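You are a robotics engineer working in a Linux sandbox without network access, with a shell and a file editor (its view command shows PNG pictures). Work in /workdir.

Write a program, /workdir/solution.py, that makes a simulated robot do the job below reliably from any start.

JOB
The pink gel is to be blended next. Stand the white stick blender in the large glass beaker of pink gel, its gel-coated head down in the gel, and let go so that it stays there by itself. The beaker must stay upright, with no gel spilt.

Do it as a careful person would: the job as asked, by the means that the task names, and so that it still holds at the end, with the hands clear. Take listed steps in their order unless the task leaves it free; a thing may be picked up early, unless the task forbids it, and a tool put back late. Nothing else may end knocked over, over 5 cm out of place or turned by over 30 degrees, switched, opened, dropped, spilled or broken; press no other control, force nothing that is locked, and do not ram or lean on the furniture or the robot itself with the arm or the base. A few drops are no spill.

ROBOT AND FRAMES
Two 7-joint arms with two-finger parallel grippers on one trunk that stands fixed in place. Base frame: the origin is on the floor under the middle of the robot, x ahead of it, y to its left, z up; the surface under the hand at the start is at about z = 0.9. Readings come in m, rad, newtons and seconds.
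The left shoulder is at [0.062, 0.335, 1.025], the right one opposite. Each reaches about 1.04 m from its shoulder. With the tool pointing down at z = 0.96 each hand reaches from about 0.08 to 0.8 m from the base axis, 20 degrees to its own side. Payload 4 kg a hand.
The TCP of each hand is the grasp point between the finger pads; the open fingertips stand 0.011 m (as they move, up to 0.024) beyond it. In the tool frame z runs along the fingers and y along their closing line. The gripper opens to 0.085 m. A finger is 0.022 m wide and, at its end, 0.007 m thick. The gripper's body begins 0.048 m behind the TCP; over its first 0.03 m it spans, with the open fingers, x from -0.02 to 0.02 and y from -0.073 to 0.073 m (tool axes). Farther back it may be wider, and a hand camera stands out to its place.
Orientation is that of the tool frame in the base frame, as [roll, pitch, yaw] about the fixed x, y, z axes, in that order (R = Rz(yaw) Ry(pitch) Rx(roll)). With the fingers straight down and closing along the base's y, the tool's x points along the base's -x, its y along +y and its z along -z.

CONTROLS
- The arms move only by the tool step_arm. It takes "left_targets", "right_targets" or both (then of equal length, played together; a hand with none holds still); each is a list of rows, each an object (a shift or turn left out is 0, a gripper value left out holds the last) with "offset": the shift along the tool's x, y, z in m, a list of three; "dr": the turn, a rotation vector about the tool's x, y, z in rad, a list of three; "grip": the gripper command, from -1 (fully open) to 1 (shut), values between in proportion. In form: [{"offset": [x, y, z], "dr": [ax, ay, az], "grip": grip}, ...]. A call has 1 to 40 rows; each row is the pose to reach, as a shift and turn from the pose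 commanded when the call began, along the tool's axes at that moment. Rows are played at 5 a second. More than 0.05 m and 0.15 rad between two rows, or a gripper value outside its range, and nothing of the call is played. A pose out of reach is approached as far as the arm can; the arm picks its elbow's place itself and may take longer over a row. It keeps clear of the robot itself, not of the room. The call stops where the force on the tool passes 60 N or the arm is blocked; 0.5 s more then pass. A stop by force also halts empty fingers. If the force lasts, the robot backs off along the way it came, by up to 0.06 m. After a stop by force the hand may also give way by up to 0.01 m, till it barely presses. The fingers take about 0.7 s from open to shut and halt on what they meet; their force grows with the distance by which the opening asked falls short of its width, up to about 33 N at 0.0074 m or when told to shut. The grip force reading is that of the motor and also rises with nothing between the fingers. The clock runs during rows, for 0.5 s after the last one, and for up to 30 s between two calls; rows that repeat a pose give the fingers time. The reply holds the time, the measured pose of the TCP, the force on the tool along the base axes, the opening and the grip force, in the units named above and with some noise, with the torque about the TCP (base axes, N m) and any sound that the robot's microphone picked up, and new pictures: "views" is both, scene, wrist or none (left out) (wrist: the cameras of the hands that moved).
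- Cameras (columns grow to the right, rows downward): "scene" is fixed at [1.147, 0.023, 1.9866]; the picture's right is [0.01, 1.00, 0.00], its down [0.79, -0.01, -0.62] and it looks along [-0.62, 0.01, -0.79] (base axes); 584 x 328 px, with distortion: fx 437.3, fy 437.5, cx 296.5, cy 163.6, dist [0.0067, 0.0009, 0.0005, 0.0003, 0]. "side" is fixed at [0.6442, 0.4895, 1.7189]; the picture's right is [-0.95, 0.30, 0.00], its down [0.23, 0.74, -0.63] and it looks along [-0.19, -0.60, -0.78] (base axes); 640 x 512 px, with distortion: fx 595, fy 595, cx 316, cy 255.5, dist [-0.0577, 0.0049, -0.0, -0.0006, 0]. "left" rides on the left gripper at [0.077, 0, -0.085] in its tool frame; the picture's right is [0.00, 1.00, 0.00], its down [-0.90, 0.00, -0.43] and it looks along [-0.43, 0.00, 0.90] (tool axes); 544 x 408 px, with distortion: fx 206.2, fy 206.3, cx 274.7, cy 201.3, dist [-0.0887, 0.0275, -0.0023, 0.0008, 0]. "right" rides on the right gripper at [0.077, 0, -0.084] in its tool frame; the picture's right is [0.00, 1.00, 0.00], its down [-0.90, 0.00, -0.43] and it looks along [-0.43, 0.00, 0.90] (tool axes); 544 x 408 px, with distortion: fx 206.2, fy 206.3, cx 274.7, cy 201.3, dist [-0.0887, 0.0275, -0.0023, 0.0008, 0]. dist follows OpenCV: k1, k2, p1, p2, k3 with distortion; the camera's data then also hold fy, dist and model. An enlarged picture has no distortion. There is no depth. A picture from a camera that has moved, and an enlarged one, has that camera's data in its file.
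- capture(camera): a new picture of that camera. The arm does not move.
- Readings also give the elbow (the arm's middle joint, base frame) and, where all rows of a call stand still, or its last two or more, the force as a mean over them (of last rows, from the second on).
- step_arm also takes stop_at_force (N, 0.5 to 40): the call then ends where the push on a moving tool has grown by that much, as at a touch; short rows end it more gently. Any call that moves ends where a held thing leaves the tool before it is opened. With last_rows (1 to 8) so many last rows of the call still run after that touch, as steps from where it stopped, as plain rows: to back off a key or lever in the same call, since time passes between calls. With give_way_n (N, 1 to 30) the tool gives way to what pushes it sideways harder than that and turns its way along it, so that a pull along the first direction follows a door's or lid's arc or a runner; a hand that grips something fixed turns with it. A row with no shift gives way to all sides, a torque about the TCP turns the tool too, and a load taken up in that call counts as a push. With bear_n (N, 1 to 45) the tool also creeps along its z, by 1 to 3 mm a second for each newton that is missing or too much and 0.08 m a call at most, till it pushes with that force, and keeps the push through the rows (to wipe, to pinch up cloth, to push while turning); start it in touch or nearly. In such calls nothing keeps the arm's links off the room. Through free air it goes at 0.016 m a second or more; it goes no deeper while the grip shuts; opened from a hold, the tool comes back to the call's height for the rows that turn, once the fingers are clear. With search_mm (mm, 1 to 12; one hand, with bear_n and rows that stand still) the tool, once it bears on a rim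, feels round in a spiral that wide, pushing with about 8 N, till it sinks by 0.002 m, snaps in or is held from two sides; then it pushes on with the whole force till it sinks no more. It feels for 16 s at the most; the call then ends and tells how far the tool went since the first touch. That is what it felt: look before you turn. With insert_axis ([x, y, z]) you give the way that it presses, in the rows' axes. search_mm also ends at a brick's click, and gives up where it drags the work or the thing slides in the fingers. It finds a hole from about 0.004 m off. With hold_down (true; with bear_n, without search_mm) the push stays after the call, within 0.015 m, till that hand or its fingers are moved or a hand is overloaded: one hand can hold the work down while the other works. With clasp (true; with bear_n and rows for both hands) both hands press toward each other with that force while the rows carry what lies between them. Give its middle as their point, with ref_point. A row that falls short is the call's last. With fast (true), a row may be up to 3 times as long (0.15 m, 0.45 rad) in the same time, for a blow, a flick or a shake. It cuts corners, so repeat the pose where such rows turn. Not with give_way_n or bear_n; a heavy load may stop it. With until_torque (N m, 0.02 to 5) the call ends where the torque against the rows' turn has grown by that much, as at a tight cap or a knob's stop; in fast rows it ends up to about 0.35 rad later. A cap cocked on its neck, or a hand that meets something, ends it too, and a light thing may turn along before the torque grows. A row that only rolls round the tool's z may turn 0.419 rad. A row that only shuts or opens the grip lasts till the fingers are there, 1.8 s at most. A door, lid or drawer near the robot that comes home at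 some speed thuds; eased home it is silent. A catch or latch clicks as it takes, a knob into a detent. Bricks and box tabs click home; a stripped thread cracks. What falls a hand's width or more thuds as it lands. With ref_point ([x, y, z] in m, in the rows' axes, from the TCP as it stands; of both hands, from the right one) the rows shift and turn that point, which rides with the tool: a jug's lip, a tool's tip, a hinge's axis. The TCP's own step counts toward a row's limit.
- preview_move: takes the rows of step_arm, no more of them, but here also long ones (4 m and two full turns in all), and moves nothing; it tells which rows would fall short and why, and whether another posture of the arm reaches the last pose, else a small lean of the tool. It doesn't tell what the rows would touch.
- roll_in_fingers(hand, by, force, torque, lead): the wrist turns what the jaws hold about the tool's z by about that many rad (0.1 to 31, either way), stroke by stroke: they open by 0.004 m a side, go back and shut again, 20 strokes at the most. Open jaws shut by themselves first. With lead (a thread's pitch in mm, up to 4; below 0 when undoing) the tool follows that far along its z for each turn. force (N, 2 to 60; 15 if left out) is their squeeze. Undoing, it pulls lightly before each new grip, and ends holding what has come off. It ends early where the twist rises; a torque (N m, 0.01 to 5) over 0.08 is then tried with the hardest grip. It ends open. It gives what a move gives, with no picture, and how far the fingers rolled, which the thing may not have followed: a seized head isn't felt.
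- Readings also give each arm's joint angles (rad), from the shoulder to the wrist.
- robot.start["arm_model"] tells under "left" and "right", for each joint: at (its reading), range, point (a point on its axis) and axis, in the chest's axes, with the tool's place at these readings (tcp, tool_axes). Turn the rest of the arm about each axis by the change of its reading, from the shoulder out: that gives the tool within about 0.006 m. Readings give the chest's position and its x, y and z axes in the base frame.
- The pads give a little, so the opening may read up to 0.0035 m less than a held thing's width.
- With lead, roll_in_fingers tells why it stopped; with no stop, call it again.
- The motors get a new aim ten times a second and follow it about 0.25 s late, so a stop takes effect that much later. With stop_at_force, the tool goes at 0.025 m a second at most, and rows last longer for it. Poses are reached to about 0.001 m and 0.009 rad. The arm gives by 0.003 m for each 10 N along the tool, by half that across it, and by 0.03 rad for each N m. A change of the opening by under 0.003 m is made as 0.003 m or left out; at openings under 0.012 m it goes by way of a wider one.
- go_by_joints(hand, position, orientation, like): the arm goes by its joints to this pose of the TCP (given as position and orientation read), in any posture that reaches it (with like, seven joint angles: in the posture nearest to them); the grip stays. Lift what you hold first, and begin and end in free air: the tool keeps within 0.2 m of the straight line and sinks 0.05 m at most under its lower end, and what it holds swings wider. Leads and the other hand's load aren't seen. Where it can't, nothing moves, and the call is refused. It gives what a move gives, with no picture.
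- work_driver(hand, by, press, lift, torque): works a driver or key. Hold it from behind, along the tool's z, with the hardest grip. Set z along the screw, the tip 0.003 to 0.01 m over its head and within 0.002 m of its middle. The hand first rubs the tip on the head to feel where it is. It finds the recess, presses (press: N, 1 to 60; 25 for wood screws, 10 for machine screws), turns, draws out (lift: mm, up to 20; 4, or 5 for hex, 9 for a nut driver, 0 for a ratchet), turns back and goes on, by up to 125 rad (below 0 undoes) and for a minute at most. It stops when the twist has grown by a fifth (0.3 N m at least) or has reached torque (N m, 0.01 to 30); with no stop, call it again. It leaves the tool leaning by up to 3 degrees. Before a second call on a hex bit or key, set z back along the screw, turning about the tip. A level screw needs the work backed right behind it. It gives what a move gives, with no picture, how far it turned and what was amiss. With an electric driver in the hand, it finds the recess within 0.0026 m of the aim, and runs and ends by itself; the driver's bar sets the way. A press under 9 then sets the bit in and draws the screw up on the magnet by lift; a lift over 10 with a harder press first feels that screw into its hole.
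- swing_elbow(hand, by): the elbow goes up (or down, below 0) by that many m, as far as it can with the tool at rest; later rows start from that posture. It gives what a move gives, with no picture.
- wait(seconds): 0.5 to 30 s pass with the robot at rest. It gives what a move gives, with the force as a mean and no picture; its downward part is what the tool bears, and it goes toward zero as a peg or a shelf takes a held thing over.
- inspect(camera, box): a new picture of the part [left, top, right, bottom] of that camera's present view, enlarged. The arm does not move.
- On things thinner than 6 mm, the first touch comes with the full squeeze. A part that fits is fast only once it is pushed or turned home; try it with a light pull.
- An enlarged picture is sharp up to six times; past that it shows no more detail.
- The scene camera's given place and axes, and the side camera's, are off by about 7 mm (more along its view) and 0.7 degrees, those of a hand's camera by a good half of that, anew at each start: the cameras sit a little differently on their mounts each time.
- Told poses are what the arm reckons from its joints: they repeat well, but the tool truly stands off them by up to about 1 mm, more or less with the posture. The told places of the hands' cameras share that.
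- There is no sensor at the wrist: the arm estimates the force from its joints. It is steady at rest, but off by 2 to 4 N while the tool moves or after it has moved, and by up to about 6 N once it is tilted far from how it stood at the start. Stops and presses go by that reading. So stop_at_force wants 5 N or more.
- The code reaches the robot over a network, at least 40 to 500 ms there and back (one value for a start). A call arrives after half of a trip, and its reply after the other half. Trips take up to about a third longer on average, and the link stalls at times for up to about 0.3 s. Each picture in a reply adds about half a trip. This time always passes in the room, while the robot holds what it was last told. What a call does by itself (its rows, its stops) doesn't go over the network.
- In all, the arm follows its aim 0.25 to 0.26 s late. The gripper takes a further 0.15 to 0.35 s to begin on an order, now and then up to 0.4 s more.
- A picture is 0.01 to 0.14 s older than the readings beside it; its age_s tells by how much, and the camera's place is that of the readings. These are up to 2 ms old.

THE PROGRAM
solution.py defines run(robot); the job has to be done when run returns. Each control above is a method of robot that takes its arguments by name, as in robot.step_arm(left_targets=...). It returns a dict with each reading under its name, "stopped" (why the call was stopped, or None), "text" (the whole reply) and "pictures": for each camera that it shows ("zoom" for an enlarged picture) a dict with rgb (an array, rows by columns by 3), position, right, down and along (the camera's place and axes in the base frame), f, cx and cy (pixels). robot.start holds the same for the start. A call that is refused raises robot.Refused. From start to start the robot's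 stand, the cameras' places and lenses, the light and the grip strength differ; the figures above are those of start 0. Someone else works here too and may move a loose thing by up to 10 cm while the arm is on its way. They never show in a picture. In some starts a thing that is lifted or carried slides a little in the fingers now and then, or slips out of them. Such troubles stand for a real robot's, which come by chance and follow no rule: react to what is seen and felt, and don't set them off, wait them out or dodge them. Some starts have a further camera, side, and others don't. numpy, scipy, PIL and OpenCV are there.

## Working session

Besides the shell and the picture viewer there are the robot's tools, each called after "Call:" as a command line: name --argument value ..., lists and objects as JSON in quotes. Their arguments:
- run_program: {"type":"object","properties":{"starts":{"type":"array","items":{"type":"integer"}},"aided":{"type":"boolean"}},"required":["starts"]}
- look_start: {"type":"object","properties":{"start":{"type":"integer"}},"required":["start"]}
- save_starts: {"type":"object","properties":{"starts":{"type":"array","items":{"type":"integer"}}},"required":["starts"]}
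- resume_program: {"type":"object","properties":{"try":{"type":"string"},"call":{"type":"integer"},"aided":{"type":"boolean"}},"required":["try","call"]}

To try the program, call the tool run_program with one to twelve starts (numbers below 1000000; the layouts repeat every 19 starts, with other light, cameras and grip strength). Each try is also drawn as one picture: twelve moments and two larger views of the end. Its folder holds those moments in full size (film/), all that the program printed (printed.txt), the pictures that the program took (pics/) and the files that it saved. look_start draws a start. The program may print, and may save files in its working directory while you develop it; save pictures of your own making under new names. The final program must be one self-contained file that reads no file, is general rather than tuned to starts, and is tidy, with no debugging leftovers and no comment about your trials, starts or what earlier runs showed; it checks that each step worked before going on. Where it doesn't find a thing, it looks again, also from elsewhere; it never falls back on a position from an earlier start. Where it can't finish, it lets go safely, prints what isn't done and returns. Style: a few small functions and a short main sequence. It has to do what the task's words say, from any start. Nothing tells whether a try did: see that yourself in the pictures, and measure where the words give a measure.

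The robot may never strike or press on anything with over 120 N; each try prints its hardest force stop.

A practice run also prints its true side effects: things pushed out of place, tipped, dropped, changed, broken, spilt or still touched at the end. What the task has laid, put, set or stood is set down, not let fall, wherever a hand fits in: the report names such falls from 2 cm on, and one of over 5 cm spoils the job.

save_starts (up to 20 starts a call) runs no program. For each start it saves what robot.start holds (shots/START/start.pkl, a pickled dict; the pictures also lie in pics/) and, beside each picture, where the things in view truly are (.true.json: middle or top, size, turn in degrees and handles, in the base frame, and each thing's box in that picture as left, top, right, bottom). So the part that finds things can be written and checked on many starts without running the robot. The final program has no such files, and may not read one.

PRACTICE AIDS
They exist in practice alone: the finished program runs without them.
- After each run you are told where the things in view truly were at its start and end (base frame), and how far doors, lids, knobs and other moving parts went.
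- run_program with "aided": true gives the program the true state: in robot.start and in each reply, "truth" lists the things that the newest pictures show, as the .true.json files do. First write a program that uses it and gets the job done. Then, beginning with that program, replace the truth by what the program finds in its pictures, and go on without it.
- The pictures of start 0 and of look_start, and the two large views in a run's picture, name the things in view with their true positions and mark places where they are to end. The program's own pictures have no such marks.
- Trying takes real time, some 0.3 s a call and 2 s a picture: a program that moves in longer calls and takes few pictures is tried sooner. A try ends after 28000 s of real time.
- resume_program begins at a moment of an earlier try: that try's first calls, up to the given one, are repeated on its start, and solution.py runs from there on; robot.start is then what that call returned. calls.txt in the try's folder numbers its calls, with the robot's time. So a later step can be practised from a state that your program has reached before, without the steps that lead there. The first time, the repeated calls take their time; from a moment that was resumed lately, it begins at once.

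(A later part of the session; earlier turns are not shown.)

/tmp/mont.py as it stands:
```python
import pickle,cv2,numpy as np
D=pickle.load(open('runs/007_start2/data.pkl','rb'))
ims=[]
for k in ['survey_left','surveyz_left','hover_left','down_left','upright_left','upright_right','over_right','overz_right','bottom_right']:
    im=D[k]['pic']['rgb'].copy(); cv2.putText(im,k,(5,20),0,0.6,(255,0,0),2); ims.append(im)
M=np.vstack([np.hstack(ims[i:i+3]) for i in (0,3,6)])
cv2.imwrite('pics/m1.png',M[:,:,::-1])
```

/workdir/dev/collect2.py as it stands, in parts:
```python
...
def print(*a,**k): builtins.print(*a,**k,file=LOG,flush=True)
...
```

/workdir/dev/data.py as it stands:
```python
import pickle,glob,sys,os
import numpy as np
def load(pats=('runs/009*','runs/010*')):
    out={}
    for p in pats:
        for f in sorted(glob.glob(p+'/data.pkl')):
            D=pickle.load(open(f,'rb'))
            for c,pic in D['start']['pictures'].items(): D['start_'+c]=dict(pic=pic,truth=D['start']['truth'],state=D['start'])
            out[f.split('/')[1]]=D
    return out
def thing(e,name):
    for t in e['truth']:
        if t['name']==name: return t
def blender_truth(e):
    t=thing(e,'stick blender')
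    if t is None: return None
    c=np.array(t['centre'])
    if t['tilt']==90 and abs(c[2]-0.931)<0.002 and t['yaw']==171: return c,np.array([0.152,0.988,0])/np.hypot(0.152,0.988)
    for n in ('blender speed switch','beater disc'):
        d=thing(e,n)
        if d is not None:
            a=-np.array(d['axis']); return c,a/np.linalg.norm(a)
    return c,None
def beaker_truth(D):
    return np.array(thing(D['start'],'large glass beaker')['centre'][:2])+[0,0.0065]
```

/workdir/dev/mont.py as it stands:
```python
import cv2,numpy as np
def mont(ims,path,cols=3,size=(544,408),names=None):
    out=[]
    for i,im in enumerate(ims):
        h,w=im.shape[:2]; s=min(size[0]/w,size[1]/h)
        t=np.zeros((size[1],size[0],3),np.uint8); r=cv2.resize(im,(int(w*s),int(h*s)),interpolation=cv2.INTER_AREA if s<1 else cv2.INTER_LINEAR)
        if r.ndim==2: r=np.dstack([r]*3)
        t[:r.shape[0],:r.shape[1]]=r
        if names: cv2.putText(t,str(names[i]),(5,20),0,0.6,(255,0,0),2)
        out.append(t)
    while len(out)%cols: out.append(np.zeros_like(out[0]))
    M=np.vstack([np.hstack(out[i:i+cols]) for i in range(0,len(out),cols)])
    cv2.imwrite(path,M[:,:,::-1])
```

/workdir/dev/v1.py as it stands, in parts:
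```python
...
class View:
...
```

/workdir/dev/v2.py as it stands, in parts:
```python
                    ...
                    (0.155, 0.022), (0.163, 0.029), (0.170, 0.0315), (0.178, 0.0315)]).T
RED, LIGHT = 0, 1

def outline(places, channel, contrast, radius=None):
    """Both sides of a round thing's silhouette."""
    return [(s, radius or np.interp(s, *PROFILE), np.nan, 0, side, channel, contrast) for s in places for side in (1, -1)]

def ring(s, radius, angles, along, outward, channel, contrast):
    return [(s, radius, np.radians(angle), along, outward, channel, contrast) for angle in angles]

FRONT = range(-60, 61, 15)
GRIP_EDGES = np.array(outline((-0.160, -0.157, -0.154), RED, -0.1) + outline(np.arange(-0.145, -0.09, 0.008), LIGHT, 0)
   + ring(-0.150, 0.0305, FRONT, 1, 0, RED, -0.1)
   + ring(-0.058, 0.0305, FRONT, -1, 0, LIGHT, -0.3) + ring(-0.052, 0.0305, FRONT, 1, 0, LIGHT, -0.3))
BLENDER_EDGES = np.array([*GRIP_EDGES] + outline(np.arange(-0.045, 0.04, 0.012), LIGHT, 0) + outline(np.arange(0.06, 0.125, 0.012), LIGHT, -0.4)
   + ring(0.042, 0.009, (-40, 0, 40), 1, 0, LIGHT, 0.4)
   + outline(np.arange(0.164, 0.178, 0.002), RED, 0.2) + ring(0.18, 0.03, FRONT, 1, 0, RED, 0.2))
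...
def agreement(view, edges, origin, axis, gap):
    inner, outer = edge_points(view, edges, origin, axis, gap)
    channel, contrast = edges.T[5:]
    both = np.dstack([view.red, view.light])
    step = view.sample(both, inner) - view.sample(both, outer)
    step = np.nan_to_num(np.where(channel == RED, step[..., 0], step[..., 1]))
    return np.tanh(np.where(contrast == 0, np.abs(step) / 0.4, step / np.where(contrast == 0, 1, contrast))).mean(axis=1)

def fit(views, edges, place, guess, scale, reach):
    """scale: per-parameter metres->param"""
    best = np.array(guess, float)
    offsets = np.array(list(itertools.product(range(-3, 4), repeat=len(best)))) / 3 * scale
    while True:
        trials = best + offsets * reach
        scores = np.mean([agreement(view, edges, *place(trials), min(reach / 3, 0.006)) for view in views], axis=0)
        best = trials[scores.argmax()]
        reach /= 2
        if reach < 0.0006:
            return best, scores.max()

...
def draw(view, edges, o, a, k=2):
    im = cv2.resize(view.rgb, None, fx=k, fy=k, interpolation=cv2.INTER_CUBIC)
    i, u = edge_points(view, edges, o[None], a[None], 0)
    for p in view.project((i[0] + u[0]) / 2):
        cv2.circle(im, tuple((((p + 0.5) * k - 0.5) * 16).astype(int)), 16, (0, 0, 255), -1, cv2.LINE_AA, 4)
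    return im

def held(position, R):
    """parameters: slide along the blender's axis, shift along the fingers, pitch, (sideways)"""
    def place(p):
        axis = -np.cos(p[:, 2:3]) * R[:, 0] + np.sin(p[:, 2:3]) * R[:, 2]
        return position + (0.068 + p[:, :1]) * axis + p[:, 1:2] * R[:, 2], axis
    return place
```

View /workdir/pics/m1.png

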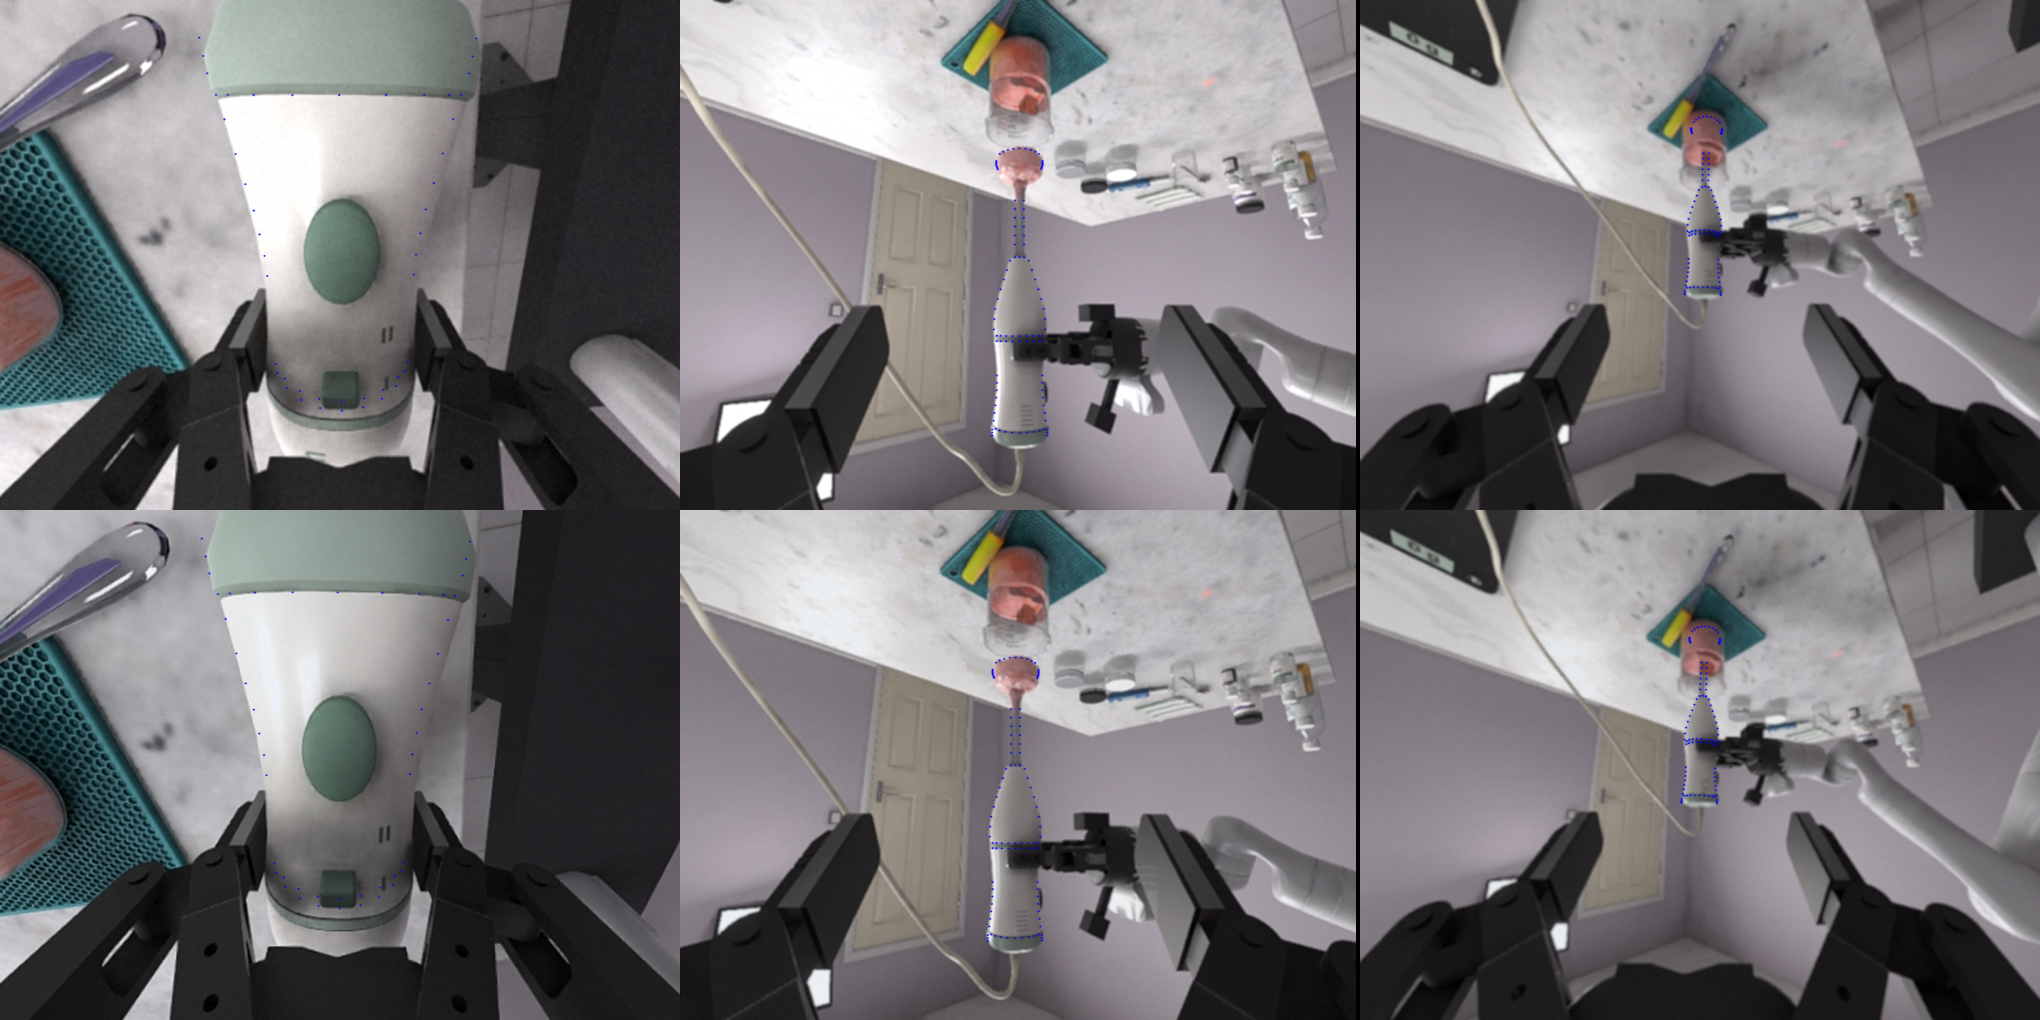

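```bash
cd /workdir && python3 - <<'E'
s=open('dev/v2.py').read()
s=s.replace("min(reach / 3, 0.006)","np.clip(reach / 3, FLOOR[0], 0.006)").replace("RED, LIGHT = 0, 1","RED, LIGHT = 0, 1\nFLOOR=[0.0015]")
s+='''
def held4(position, R):
    def place(p):
        axis = -np.cos(p[:, 2:3]) * R[:, 0] + np.sin(p[:, 2:3]) * R[:, 2]
        return position + (0.068 + p[:, :1]) * axis + p[:, 1:2] * R[:, 2] + p[:, 3:4] * R[:, 1], axis
    return place
def held3(position, R):
    def place(p):
        axis = -np.cos(p[:, 2:3]) * R[:, 0] + np.sin(p[:, 2:3]) * R[:, 2]
        return position + (0.068 + p[:, :1]) * axis + p[:, 1:2] * R[:, 1], axis
    return place
BODY_EDGES=BLENDER_EDGES[BLENDER_EDGES[:,0]<0.1]
'''
open('dev/v2.py','w').write(s)
E
cat > /tmp/t.py <<'E'
import sys,time; sys.path.insert(0,'dev')
from v2 import *
from data import *
from mont import mont
DD=load(); M=pickle.load(open('/tmp/M.pkl','rb'))
rng=np.random.default_rng(0); ims=[]
for n,D in DD.items():
  for mode in (3,4):
    out=[]
    for ks in (['grip_left'],['lift_left'],['high_left'],['over_left'],['bottom_right']):
        e=D[ks[-1]]; c,a=blender_truth(e); st=e['state']
        P,R=np.array(st['left_position']),Rotation.from_euler('xyz',st['left_orientation']).as_matrix()
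        vs=[View(D[k]['pic'],M[n][k.split('_')[1]]) for k in ks]
        E=GRIP_EDGES if len(ks)==1 and ks[0].endswith('left') else BODY_EDGES
        if ks[0].endswith('right'): pl,g,sc=held(P,R),[0,0,0],[1,0.5,10]
        elif mode==3: pl,g,sc=held3(P,R),[0,0,0],[1,0.3,10]
        else: pl,g,sc=held4(P,R),[0,0,0,0],[1,0.3,10,0.3]
        if ks[0].endswith('right') and mode==4: vs=[View(D['bottomz_right']['pic'],M[n]['right'])]
        p,s=fit(vs,E,pl,np.array(g)+rng.uniform(-1,1,len(g))*sc*0.004,sc,0.02)
        o,b=[x[0] for x in pl(p[None])]
        d=R.T@(o-c); 
        out.append('%s %4.1f %4.1f %4.1f %4.1f s%.2f'%('+'.join(k[:3] for k in ks),*d*1e3,np.degrees((b-a)@R[:,2]),s))
        if n in('009_start6','010_start17','010_start1') and ks[0] in('lift_left','over_left') and mode==3: ims.append(draw(vs[0],E,o,b))
    print(n[4:],mode,' | '.join(out))
mont(ims,'pics/m1.png',size=(600,450))
E
python3 /tmp/t.py
```

```text
start0 3 gri -0.5  2.8  0.1  0.8 s0.52 | lif  0.2  3.3  0.2  0.7 s0.42 | hig -0.5  1.5  0.7  1.4 s0.40 | ove  2.1  2.8 -0.6  0.1 s0.46 | bot  2.4  0.1 -0.3 -0.5 s0.48
start0 4 gri  3.3  2.2 14.1  7.3 s0.47 | lif  0.3  3.2  0.7  0.8 s0.42 | hig  1.3 -0.6  7.0  0.4 s0.45 | ove  2.2 -1.9  0.7 -5.3 s0.38 | bot  1.2  0.1 -1.7 -0.3 s0.50
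start6 3 gri -0.5  0.7  0.4  1.0 s0.55 | lif -0.1  0.9 -0.0  1.3 s0.40 | hig -0.3  0.6  1.3  1.8 s0.44 | ove  0.8 -0.4  0.0  1.1 s0.45 | bot  3.2 -0.9  0.8 -1.0 s0.44
start6 4 gri  2.2  0.3 14.2  7.3 s0.45 | lif  0.1  1.0  0.9  1.7 s0.42 | hig  0.4  0.7  1.9  1.6 s0.46 | ove  0.7  0.5  2.6  1.4 s0.52 | bot  1.7 -0.9  0.3 -0.1 s0.49
start9 3 gri -1.3  0.3 -0.5  0.5 s0.54 | lif  5.0 -0.5 -9.5 -4.6 s0.35 | hig -2.0 -2.3 -7.1 -2.0 s0.41 | ove -1.1 -1.8 -26.6 -9.6 s0.44 | bot  1.2 -0.0  0.6 -0.8 s0.55
start9 4 gri  0.8  1.0  3.1  2.6 s0.56 | lif -1.2 -1.5  1.8  1.2 s0.44 | hig -0.3 -1.5  1.3  1.2 s0.52 | ove -0.7 -2.0 -11.6 -4.3 s0.50 | bot  1.3 -0.0  0.7  0.0 s0.58
start1 3 gri -0.3  1.5  2.0  1.7 s0.50 | lif -0.2  4.1 -1.9 -1.4 s0.38 | hig -0.5  1.5  2.7  1.9 s0.42 | ove  2.4 -0.1  1.9  1.7 s0.51 | bot  1.1 -0.4 -1.5 -0.5 s0.46
start1 4 gri  4.9  1.4 16.2  8.7 s0.39 | lif -0.2 -4.4  1.9 -3.9 s0.37 | hig -0.5 -3.2  7.2 -0.5 s0.38 | ove -1.0  0.8 -22.8 -8.5 s0.45 | bot  1.9 -0.4 -2.5 -0.5 s0.51
start14 3 gri -0.3  1.1  0.3  0.2 s0.55 | lif  0.8  0.4 -0.9 -0.2 s0.45 | hig -0.3  0.8  0.6  0.3 s0.50 | ove  2.7  1.1  0.4  1.0 s0.48 | bot  4.3  0.5  0.1 -0.7 s0.45
start14 4 gri  1.9  1.7  2.8  1.8 s0.57 | lif  3.9  0.2 15.0  6.0 s0.38 | hig -0.3 -6.1  4.0 -3.6 s0.41 | ove  2.0  1.2  0.4  0.1 s0.57 | bot  2.0  0.5 -0.9 -0.2 s0.47
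start17 3 gri  0.0  1.6  0.7  1.2 s0.53 | lif -0.2  1.8  1.0  1.5 s0.43 | hig -1.6  1.1  1.2  1.2 s0.47 | ove  0.7  0.2  0.4  1.2 s0.50 | bot  3.2 -0.2  0.5 -0.9 s0.43
start17 4 gri -0.0  1.2  1.5  1.0 s0.57 | lif -0.2  1.8  1.4  1.5 s0.44 | hig  3.1  1.6 18.5  8.1 s0.39 | ove  0.1  0.8  1.3  0.4 s0.55 | bot  1.4 -0.2 -0.2 -0.4 s0.49
start7 3 gri  0.2  1.4  1.7  1.6 s0.52 | lif -0.4  1.7  2.2  2.0 s0.41 | hig  1.6  2.2  3.3  2.6 s0.48 | ove  0.3  2.6  1.0  0.9 s0.54 | bot  3.2  1.4  0.3 -0.8 s0.46
start7 4 gri  2.8  1.8 13.5  6.6 s0.45 | lif  2.3  0.9 13.8  6.4 s0.39 | hig  4.0  1.1 13.7  6.4 s0.42 | ove  0.6  2.5  0.6  0.7 s0.54 | bot  1.5  1.4  0.0  0.0 s0.47
```

View /workdir/pics/m1.png

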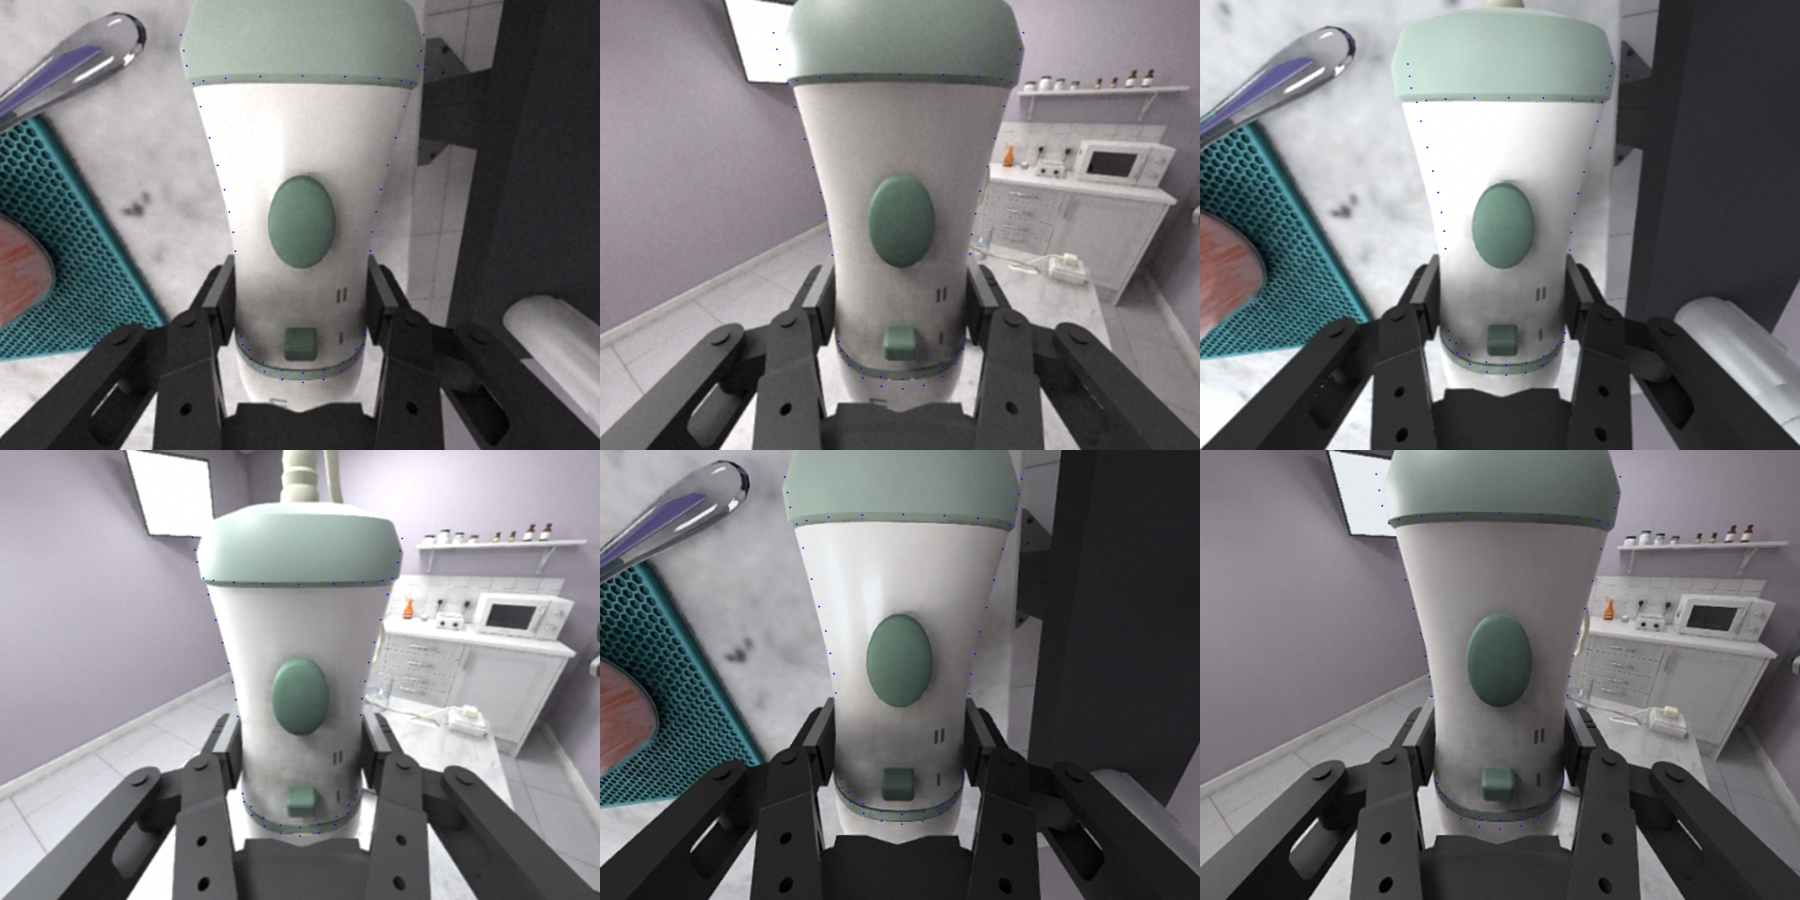

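```bash
cd /workdir && cat >> dev/v2.py <<'E'

def fit(views, edges, place, guess, scale, reach):
    random = np.random.default_rng(0)
    spread = np.array(scale) * reach / 2
    best, cloud = np.array(guess, float), np.diag(spread ** 2)
    for gap in np.geomspace(0.005, 0.001, 14):
        trials = random.multivariate_normal(best, cloud, 500)
        scores = np.mean([agreement(view, edges, *place(trials), gap) for view in views], axis=0)
        good = trials[np.argsort(scores)[-40:]]
        best, cloud = good.mean(axis=0), 2 * np.cov(good.T) + np.diag((spread / 30) ** 2)
    return best, np.mean([agreement(view, edges, *place(best[None]), 0.002)[0] for view in views])
E
time python3 /tmp/t.py
```

```text
start0 3 gri -0.7  2.5  1.0  1.5 s0.52 | lif -0.6  3.2  1.1  1.4 s0.42 | hig -0.4  2.9  0.9  1.6 s0.40 | ove  1.5  2.4 -0.4  0.4 s0.46 | bot  2.3  0.1 -0.4 -0.5 s0.48
start0 4 gri -0.3  2.2  2.6  2.2 s0.54 | lif  0.6 -0.4  6.8  0.1 s0.48 | hig  1.0 -0.7  7.5  0.6 s0.48 | ove  2.1  1.7  3.4  2.5 s0.45 | bot  1.2  0.1 -1.6 -0.2 s0.53
start6 3 gri -1.2  0.7  1.5  1.9 s0.54 | lif -1.0  1.0  0.9  2.0 s0.39 | hig -0.7  0.5  1.3  1.8 s0.44 | ove  0.2 -0.1 -0.4  0.7 s0.46 | bot  3.4 -0.9  0.9 -0.9 s0.44
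start6 4 gri -1.2  0.7  1.4  1.8 s0.55 | lif -0.3  0.6  1.6  2.0 s0.42 | hig -0.5  0.5  1.3  1.7 s0.44 | ove  0.3  0.1  2.1  1.4 s0.53 | bot  1.6 -0.9  0.3 -0.2 s0.54
start9 3 gri -0.7  0.3  0.4  1.3 s0.53 | lif  4.9 -0.4 -10.3 -5.3 s0.37 | hig -1.5 -1.8 -6.3 -1.4 s0.37 | ove -1.7 -0.1 -27.3 -10.0 s0.44 | bot  1.1 -0.0  0.7 -0.7 s0.55
start9 4 gri -0.0  0.3  3.2  2.4 s0.55 | lif -0.8 -1.5  2.0  1.7 s0.47 | hig -0.5 -1.5  2.2  1.9 s0.53 | ove  1.6 -1.4  3.6  1.7 s0.59 | bot  1.2 -0.0  0.6 -0.1 s0.64
start1 3 gri  1.0  1.4  3.2  2.8 s0.49 | lif  1.0  1.9  2.8  2.5 s0.37 | hig  0.5  1.9  3.8  2.8 s0.40 | ove  0.7  0.4  0.7  0.8 s0.52 | bot  1.2 -0.4 -1.7 -0.6 s0.46
start1 4 gri  0.1  1.5 -0.5  1.2 s0.52 | lif  0.4  1.0  0.8  0.8 s0.37 | hig  0.0  1.8  0.9  1.7 s0.44 | ove  1.7  0.1  3.4  2.2 s0.53 | bot  2.0 -0.4 -2.4 -0.4 s0.55
start14 3 gri  1.4  1.7  2.2  1.9 s0.55 | lif  0.7  0.5 -0.1  0.5 s0.45 | hig  1.1  1.8  2.2  1.7 s0.50 | ove  1.9  1.1 -0.1  0.6 s0.47 | bot  4.2  0.5 -0.1 -0.8 s0.45
start14 4 gri  1.2  1.2  3.2  1.8 s0.56 | lif  1.6  1.3  2.3  2.0 s0.43 | hig  1.1  1.4  3.1  1.8 s0.51 | ove  1.9  1.3  1.2  0.8 s0.56 | bot  1.9  0.5 -0.6 -0.1 s0.51
start17 3 gri -1.0  1.0  0.2  0.7 s0.52 | lif -0.8  1.5  1.7  2.1 s0.40 | hig -1.2  1.1  0.8  0.9 s0.46 | ove  0.1  0.4  0.1  1.0 s0.47 | bot  2.9 -0.2  0.5 -0.9 s0.43
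start17 4 gri -0.3  1.2  2.7  1.9 s0.57 | lif -0.5  1.4  2.4  2.2 s0.44 | hig -0.4  1.8  2.6  1.9 s0.45 | ove -0.1  0.5  0.5  0.6 s0.54 | bot  1.3 -0.2 -0.2 -0.4 s0.53
start7 3 gri  0.7  1.7  2.7  2.5 s0.52 | lif  0.2  2.2  3.1  2.8 s0.42 | hig  1.5  1.5  3.0  2.3 s0.49 | ove  0.3  1.4  2.2  2.0 s0.49 | bot  3.2  1.4  0.2 -0.8 s0.46
start7 4 gri  0.5  1.7  0.9  1.7 s0.54 | lif  0.2  2.0  1.9  2.4 s0.43 | hig  1.4  1.9  1.1  1.8 s0.50 | ove -0.1  2.1 -0.1  0.8 s0.53 | bot  1.6  1.4 -0.0  0.0 s0.52
real	0m5.749s
user	0m5.784s
sys	0m0.268s
```

```bash
cd /workdir && cat > /tmp/t.py <<'E'
import sys,time; sys.path.insert(0,'dev')
from v2 import *
from data import *
from mont import mont
DD=load(); M=pickle.load(open('/tmp/M.pkl','rb'))
rng=np.random.default_rng(0); ims=[]
E=np.array(outline(np.arange(-0.159,-0.1505,0.001), RED, -0.1, 0.0315)  + ring(-0.150, 0.031, FRONT, 1, 0, RED, -0.1)
   + ring(-0.058, 0.0305, FRONT, -1, 0, LIGHT, -0.3) + ring(-0.052, 0.0305, FRONT, 1, 0, LIGHT, -0.3))
for n,D in DD.items():
  for mode in (3,4):
    out=[]
    for ks in (['grip_left'],['lift_left'],['high_left'],['upright_left'],['over_left'],['bottom_left']):
        e=D[ks[-1]]; c,a=blender_truth(e); st=e['state']
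        P,R=np.array(st['left_position']),Rotation.from_euler('xyz',st['left_orientation']).as_matrix()
        vs=[View(D[k]['pic'],M[n][k.split('_')[1]]) for k in ks]
        if mode==3: pl,g,sc=held3(P,R),[0,0,0],[1,0.3,10]
        else: pl,g,sc=held4(P,R),[0,0,0,0],[1,0.3,10,0.3]
        p,s=fit(vs,E,pl,np.array(g)+rng.uniform(-1,1,len(g))*sc*0.004,sc,0.02)
        o,b=[x[0] for x in pl(p[None])]
        d=R.T@(o-c); 
        out.append('%s %4.1f %4.1f %4.1f s%.2f'%('+'.join(k[:2] for k in ks),*d[:2]*1e3,np.degrees((b-a)@R[:,2]),s))
        if n in('009_start9',) and mode==3: ims.append(draw(vs[0],E,o,b))
    print(n[4:],mode,' | '.join(out))
mont(ims,'pics/m1.png',size=(600,450))
E
python3 /tmp/t.py
```

```text
start0 3 gr -0.4  2.6  1.2 s0.50 | li -0.4  3.3  0.8 s0.51 | hi -0.1  2.9  0.8 s0.48 | up  1.1  3.0  0.0 s0.53 | ov  4.0 -3.5  8.0 s0.44 | bo  1.4  2.1  0.2 s0.39
start0 4 gr  0.8  2.5  3.4 s0.36 | li  1.9  3.0  5.0 s0.51 | hi  1.8  2.7  4.6 s0.38 | up  1.5  2.9  0.9 s0.55 | ov  4.9 -3.6  9.0 s0.49 | bo  5.3 -3.8  8.5 s0.49
start6 3 gr -1.3  0.9  1.4 s0.51 | li -0.9  1.0  1.5 s0.48 | hi -0.6  0.5  1.0 s0.49 | up  0.1  0.9  0.8 s0.54 | ov -0.1  0.1  0.0 s0.33 | bo -0.3 -0.3  0.4 s0.40
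start6 4 gr -0.8  1.2  2.1 s0.53 | li -0.5  1.2  2.0 s0.52 | hi  0.0  0.8  1.8 s0.53 | up  0.3  1.1  1.3 s0.59 | ov  1.2 -1.2  3.7 s0.35 | bo  0.1  0.3  1.6 s0.50
start9 3 gr -0.9  0.1  0.6 s0.48 | li  5.2 -0.5 -4.4 s0.46 | hi  5.7 -0.5 -4.7 s0.45 | up -1.4 -3.6 -9.4 s0.41 | ov -1.2 -1.8 -9.9 s0.47 | bo -1.2 -1.0 -9.3 s0.49
start9 4 gr -0.2  0.3  1.9 s0.50 | li -0.7 -1.5  1.3 s0.54 | hi -0.9 -1.6  1.3 s0.54 | up  1.3 -2.9  1.3 s0.55 | ov  0.9 -2.0  0.9 s0.60 | bo  0.4 -1.5  1.0 s0.60
start1 3 gr  0.8  1.5  2.0 s0.49 | li  1.0  2.2  2.3 s0.49 | hi  0.5  2.0  2.3 s0.50 | up  1.4 -0.2  1.2 s0.64 | ov  0.3  1.1 -1.0 s0.51 | bo  1.4 -0.5  0.8 s0.51
start1 4 gr  0.2  1.7  1.0 s0.51 | li  0.8  2.4  1.6 s0.54 | hi  0.3  1.9  1.4 s0.57 | up  1.3 -0.6  1.6 s0.65 | ov -0.5  2.1 -2.0 s0.55 | bo  1.6 -0.8  1.5 s0.56
start14 3 gr  1.0  1.6  1.0 s0.51 | li  0.6  0.6  0.3 s0.51 | hi  0.9  1.6  0.8 s0.51 | up  1.4  1.6 -0.2 s0.43 | ov  5.9  1.4 -3.1 s0.48 | bo  1.8  1.2  0.1 s0.46
start14 4 gr  1.0  1.2  1.5 s0.52 | li  1.7  0.9  1.3 s0.53 | hi  1.0  1.4  1.3 s0.54 | up  1.6  1.3  0.4 s0.60 | ov  1.8  1.3  0.3 s0.53 | bo  1.7  1.2  0.3 s0.56
start17 3 gr -0.5  1.6  1.1 s0.47 | li -0.8  1.7  1.5 s0.50 | hi -0.3  1.6  0.8 s0.48 | up  0.1  1.2  0.2 s0.58 | ov -0.5  1.0 -0.3 s0.32 | bo  0.4  0.8  0.4 s0.44
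start17 4 gr -0.4  1.3  1.6 s0.55 | li -0.6  1.5  1.8 s0.55 | hi -0.1  1.7  1.5 s0.54 | up -0.1  1.1  0.3 s0.58 | ov  2.4  2.3  4.6 s0.43 | bo  1.6  2.2  2.4 s0.26
start7 3 gr  0.8  2.3  2.3 s0.50 | li  0.2  2.3  2.3 s0.51 | hi  1.4  2.0  1.8 s0.51 | up  1.2  1.3  1.2 s0.52 | ov  1.0 -0.8  5.9 s0.50 | bo  2.5 -0.6  5.9 s0.48
start7 4 gr  0.5  2.0  1.3 s0.53 | li  0.2  2.0  1.7 s0.54 | hi  1.3  1.5  1.1 s0.53 | up  0.9  1.5  0.5 s0.54 | ov  1.4 -1.1  6.4 s0.51 | bo  2.9  1.0  6.0 s0.25
```

```bash
cd /workdir && grep LOOK runs/009_start9/log.txt | sed 's/beaker.*inhand//' | cut -c1-200 | tail -11
```

```text
      LOOK down t 30.3 [0.444 0.084 0.931] [ 0.15   0.989 -0.   ]  [-0.0675 -0.0004  0.0008] [-1.     0.002  0.002]
      LOOK grip t 33.2 [0.444 0.084 0.931] [ 0.16   0.987 -0.   ]  [-0.0677 -0.0001  0.0012] [-1.    -0.008  0.002]
      LOOK lift t 35.3 [0.444 0.087 0.956] [ 0.15   0.989 -0.   ]  [-0.0712  0.0006  0.0041] [-1.     0.002 -0.002]
      LOOK high t 38.0 [0.444 0.087 1.087] [ 0.15   0.989 -0.   ]  [-0.071   0.0003  0.0045] [-1.     0.002 -0.002]
      LOOK upright t 43.3 [0.439 0.064 1.23 ] [-0.01 -0.01 -1.  ]  [-0.0859  0.0009  0.0133] [-1.     0.009  0.022]
      LOOK over t 50.0 [ 0.655 -0.011  1.228] [-0.   -0.02 -1.  ]  [-0.0897  0.0008  0.0121] [-1.     0.004  0.011]
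      LOOK x t 50.0 [ 0.655 -0.011  1.228] [-0.   -0.02 -1.  ]  [-0.0897  0.0008  0.0121] [-1.     0.004  0.011]
      LOOK rim t 53.6 [0.651 0.    1.23 ] [-0. -0. -1.]  [-0.0897 -0.0004  0.0121] [-1.     0.007  0.009]
      LOOK deep t 60.1 [6.500e-01 1.000e-03 1.105e+00] [-0. -0. -1.]  [-0.0892  0.0002  0.0121] [-1.     0.006  0.009]
      LOOK bottom t 63.7 [6.500e-01 1.000e-03 1.091e+00] [-0. -0. -1.]  [-0.0896  0.      0.0109] [-1.     0.008  0.003]
      LOOK end t 70.9 [0.65 0.   1.09] [-0. -0. -1.]  [-9.030e-02  1.000e-04  1.315e-01] [-1.     0.011  0.002]
```

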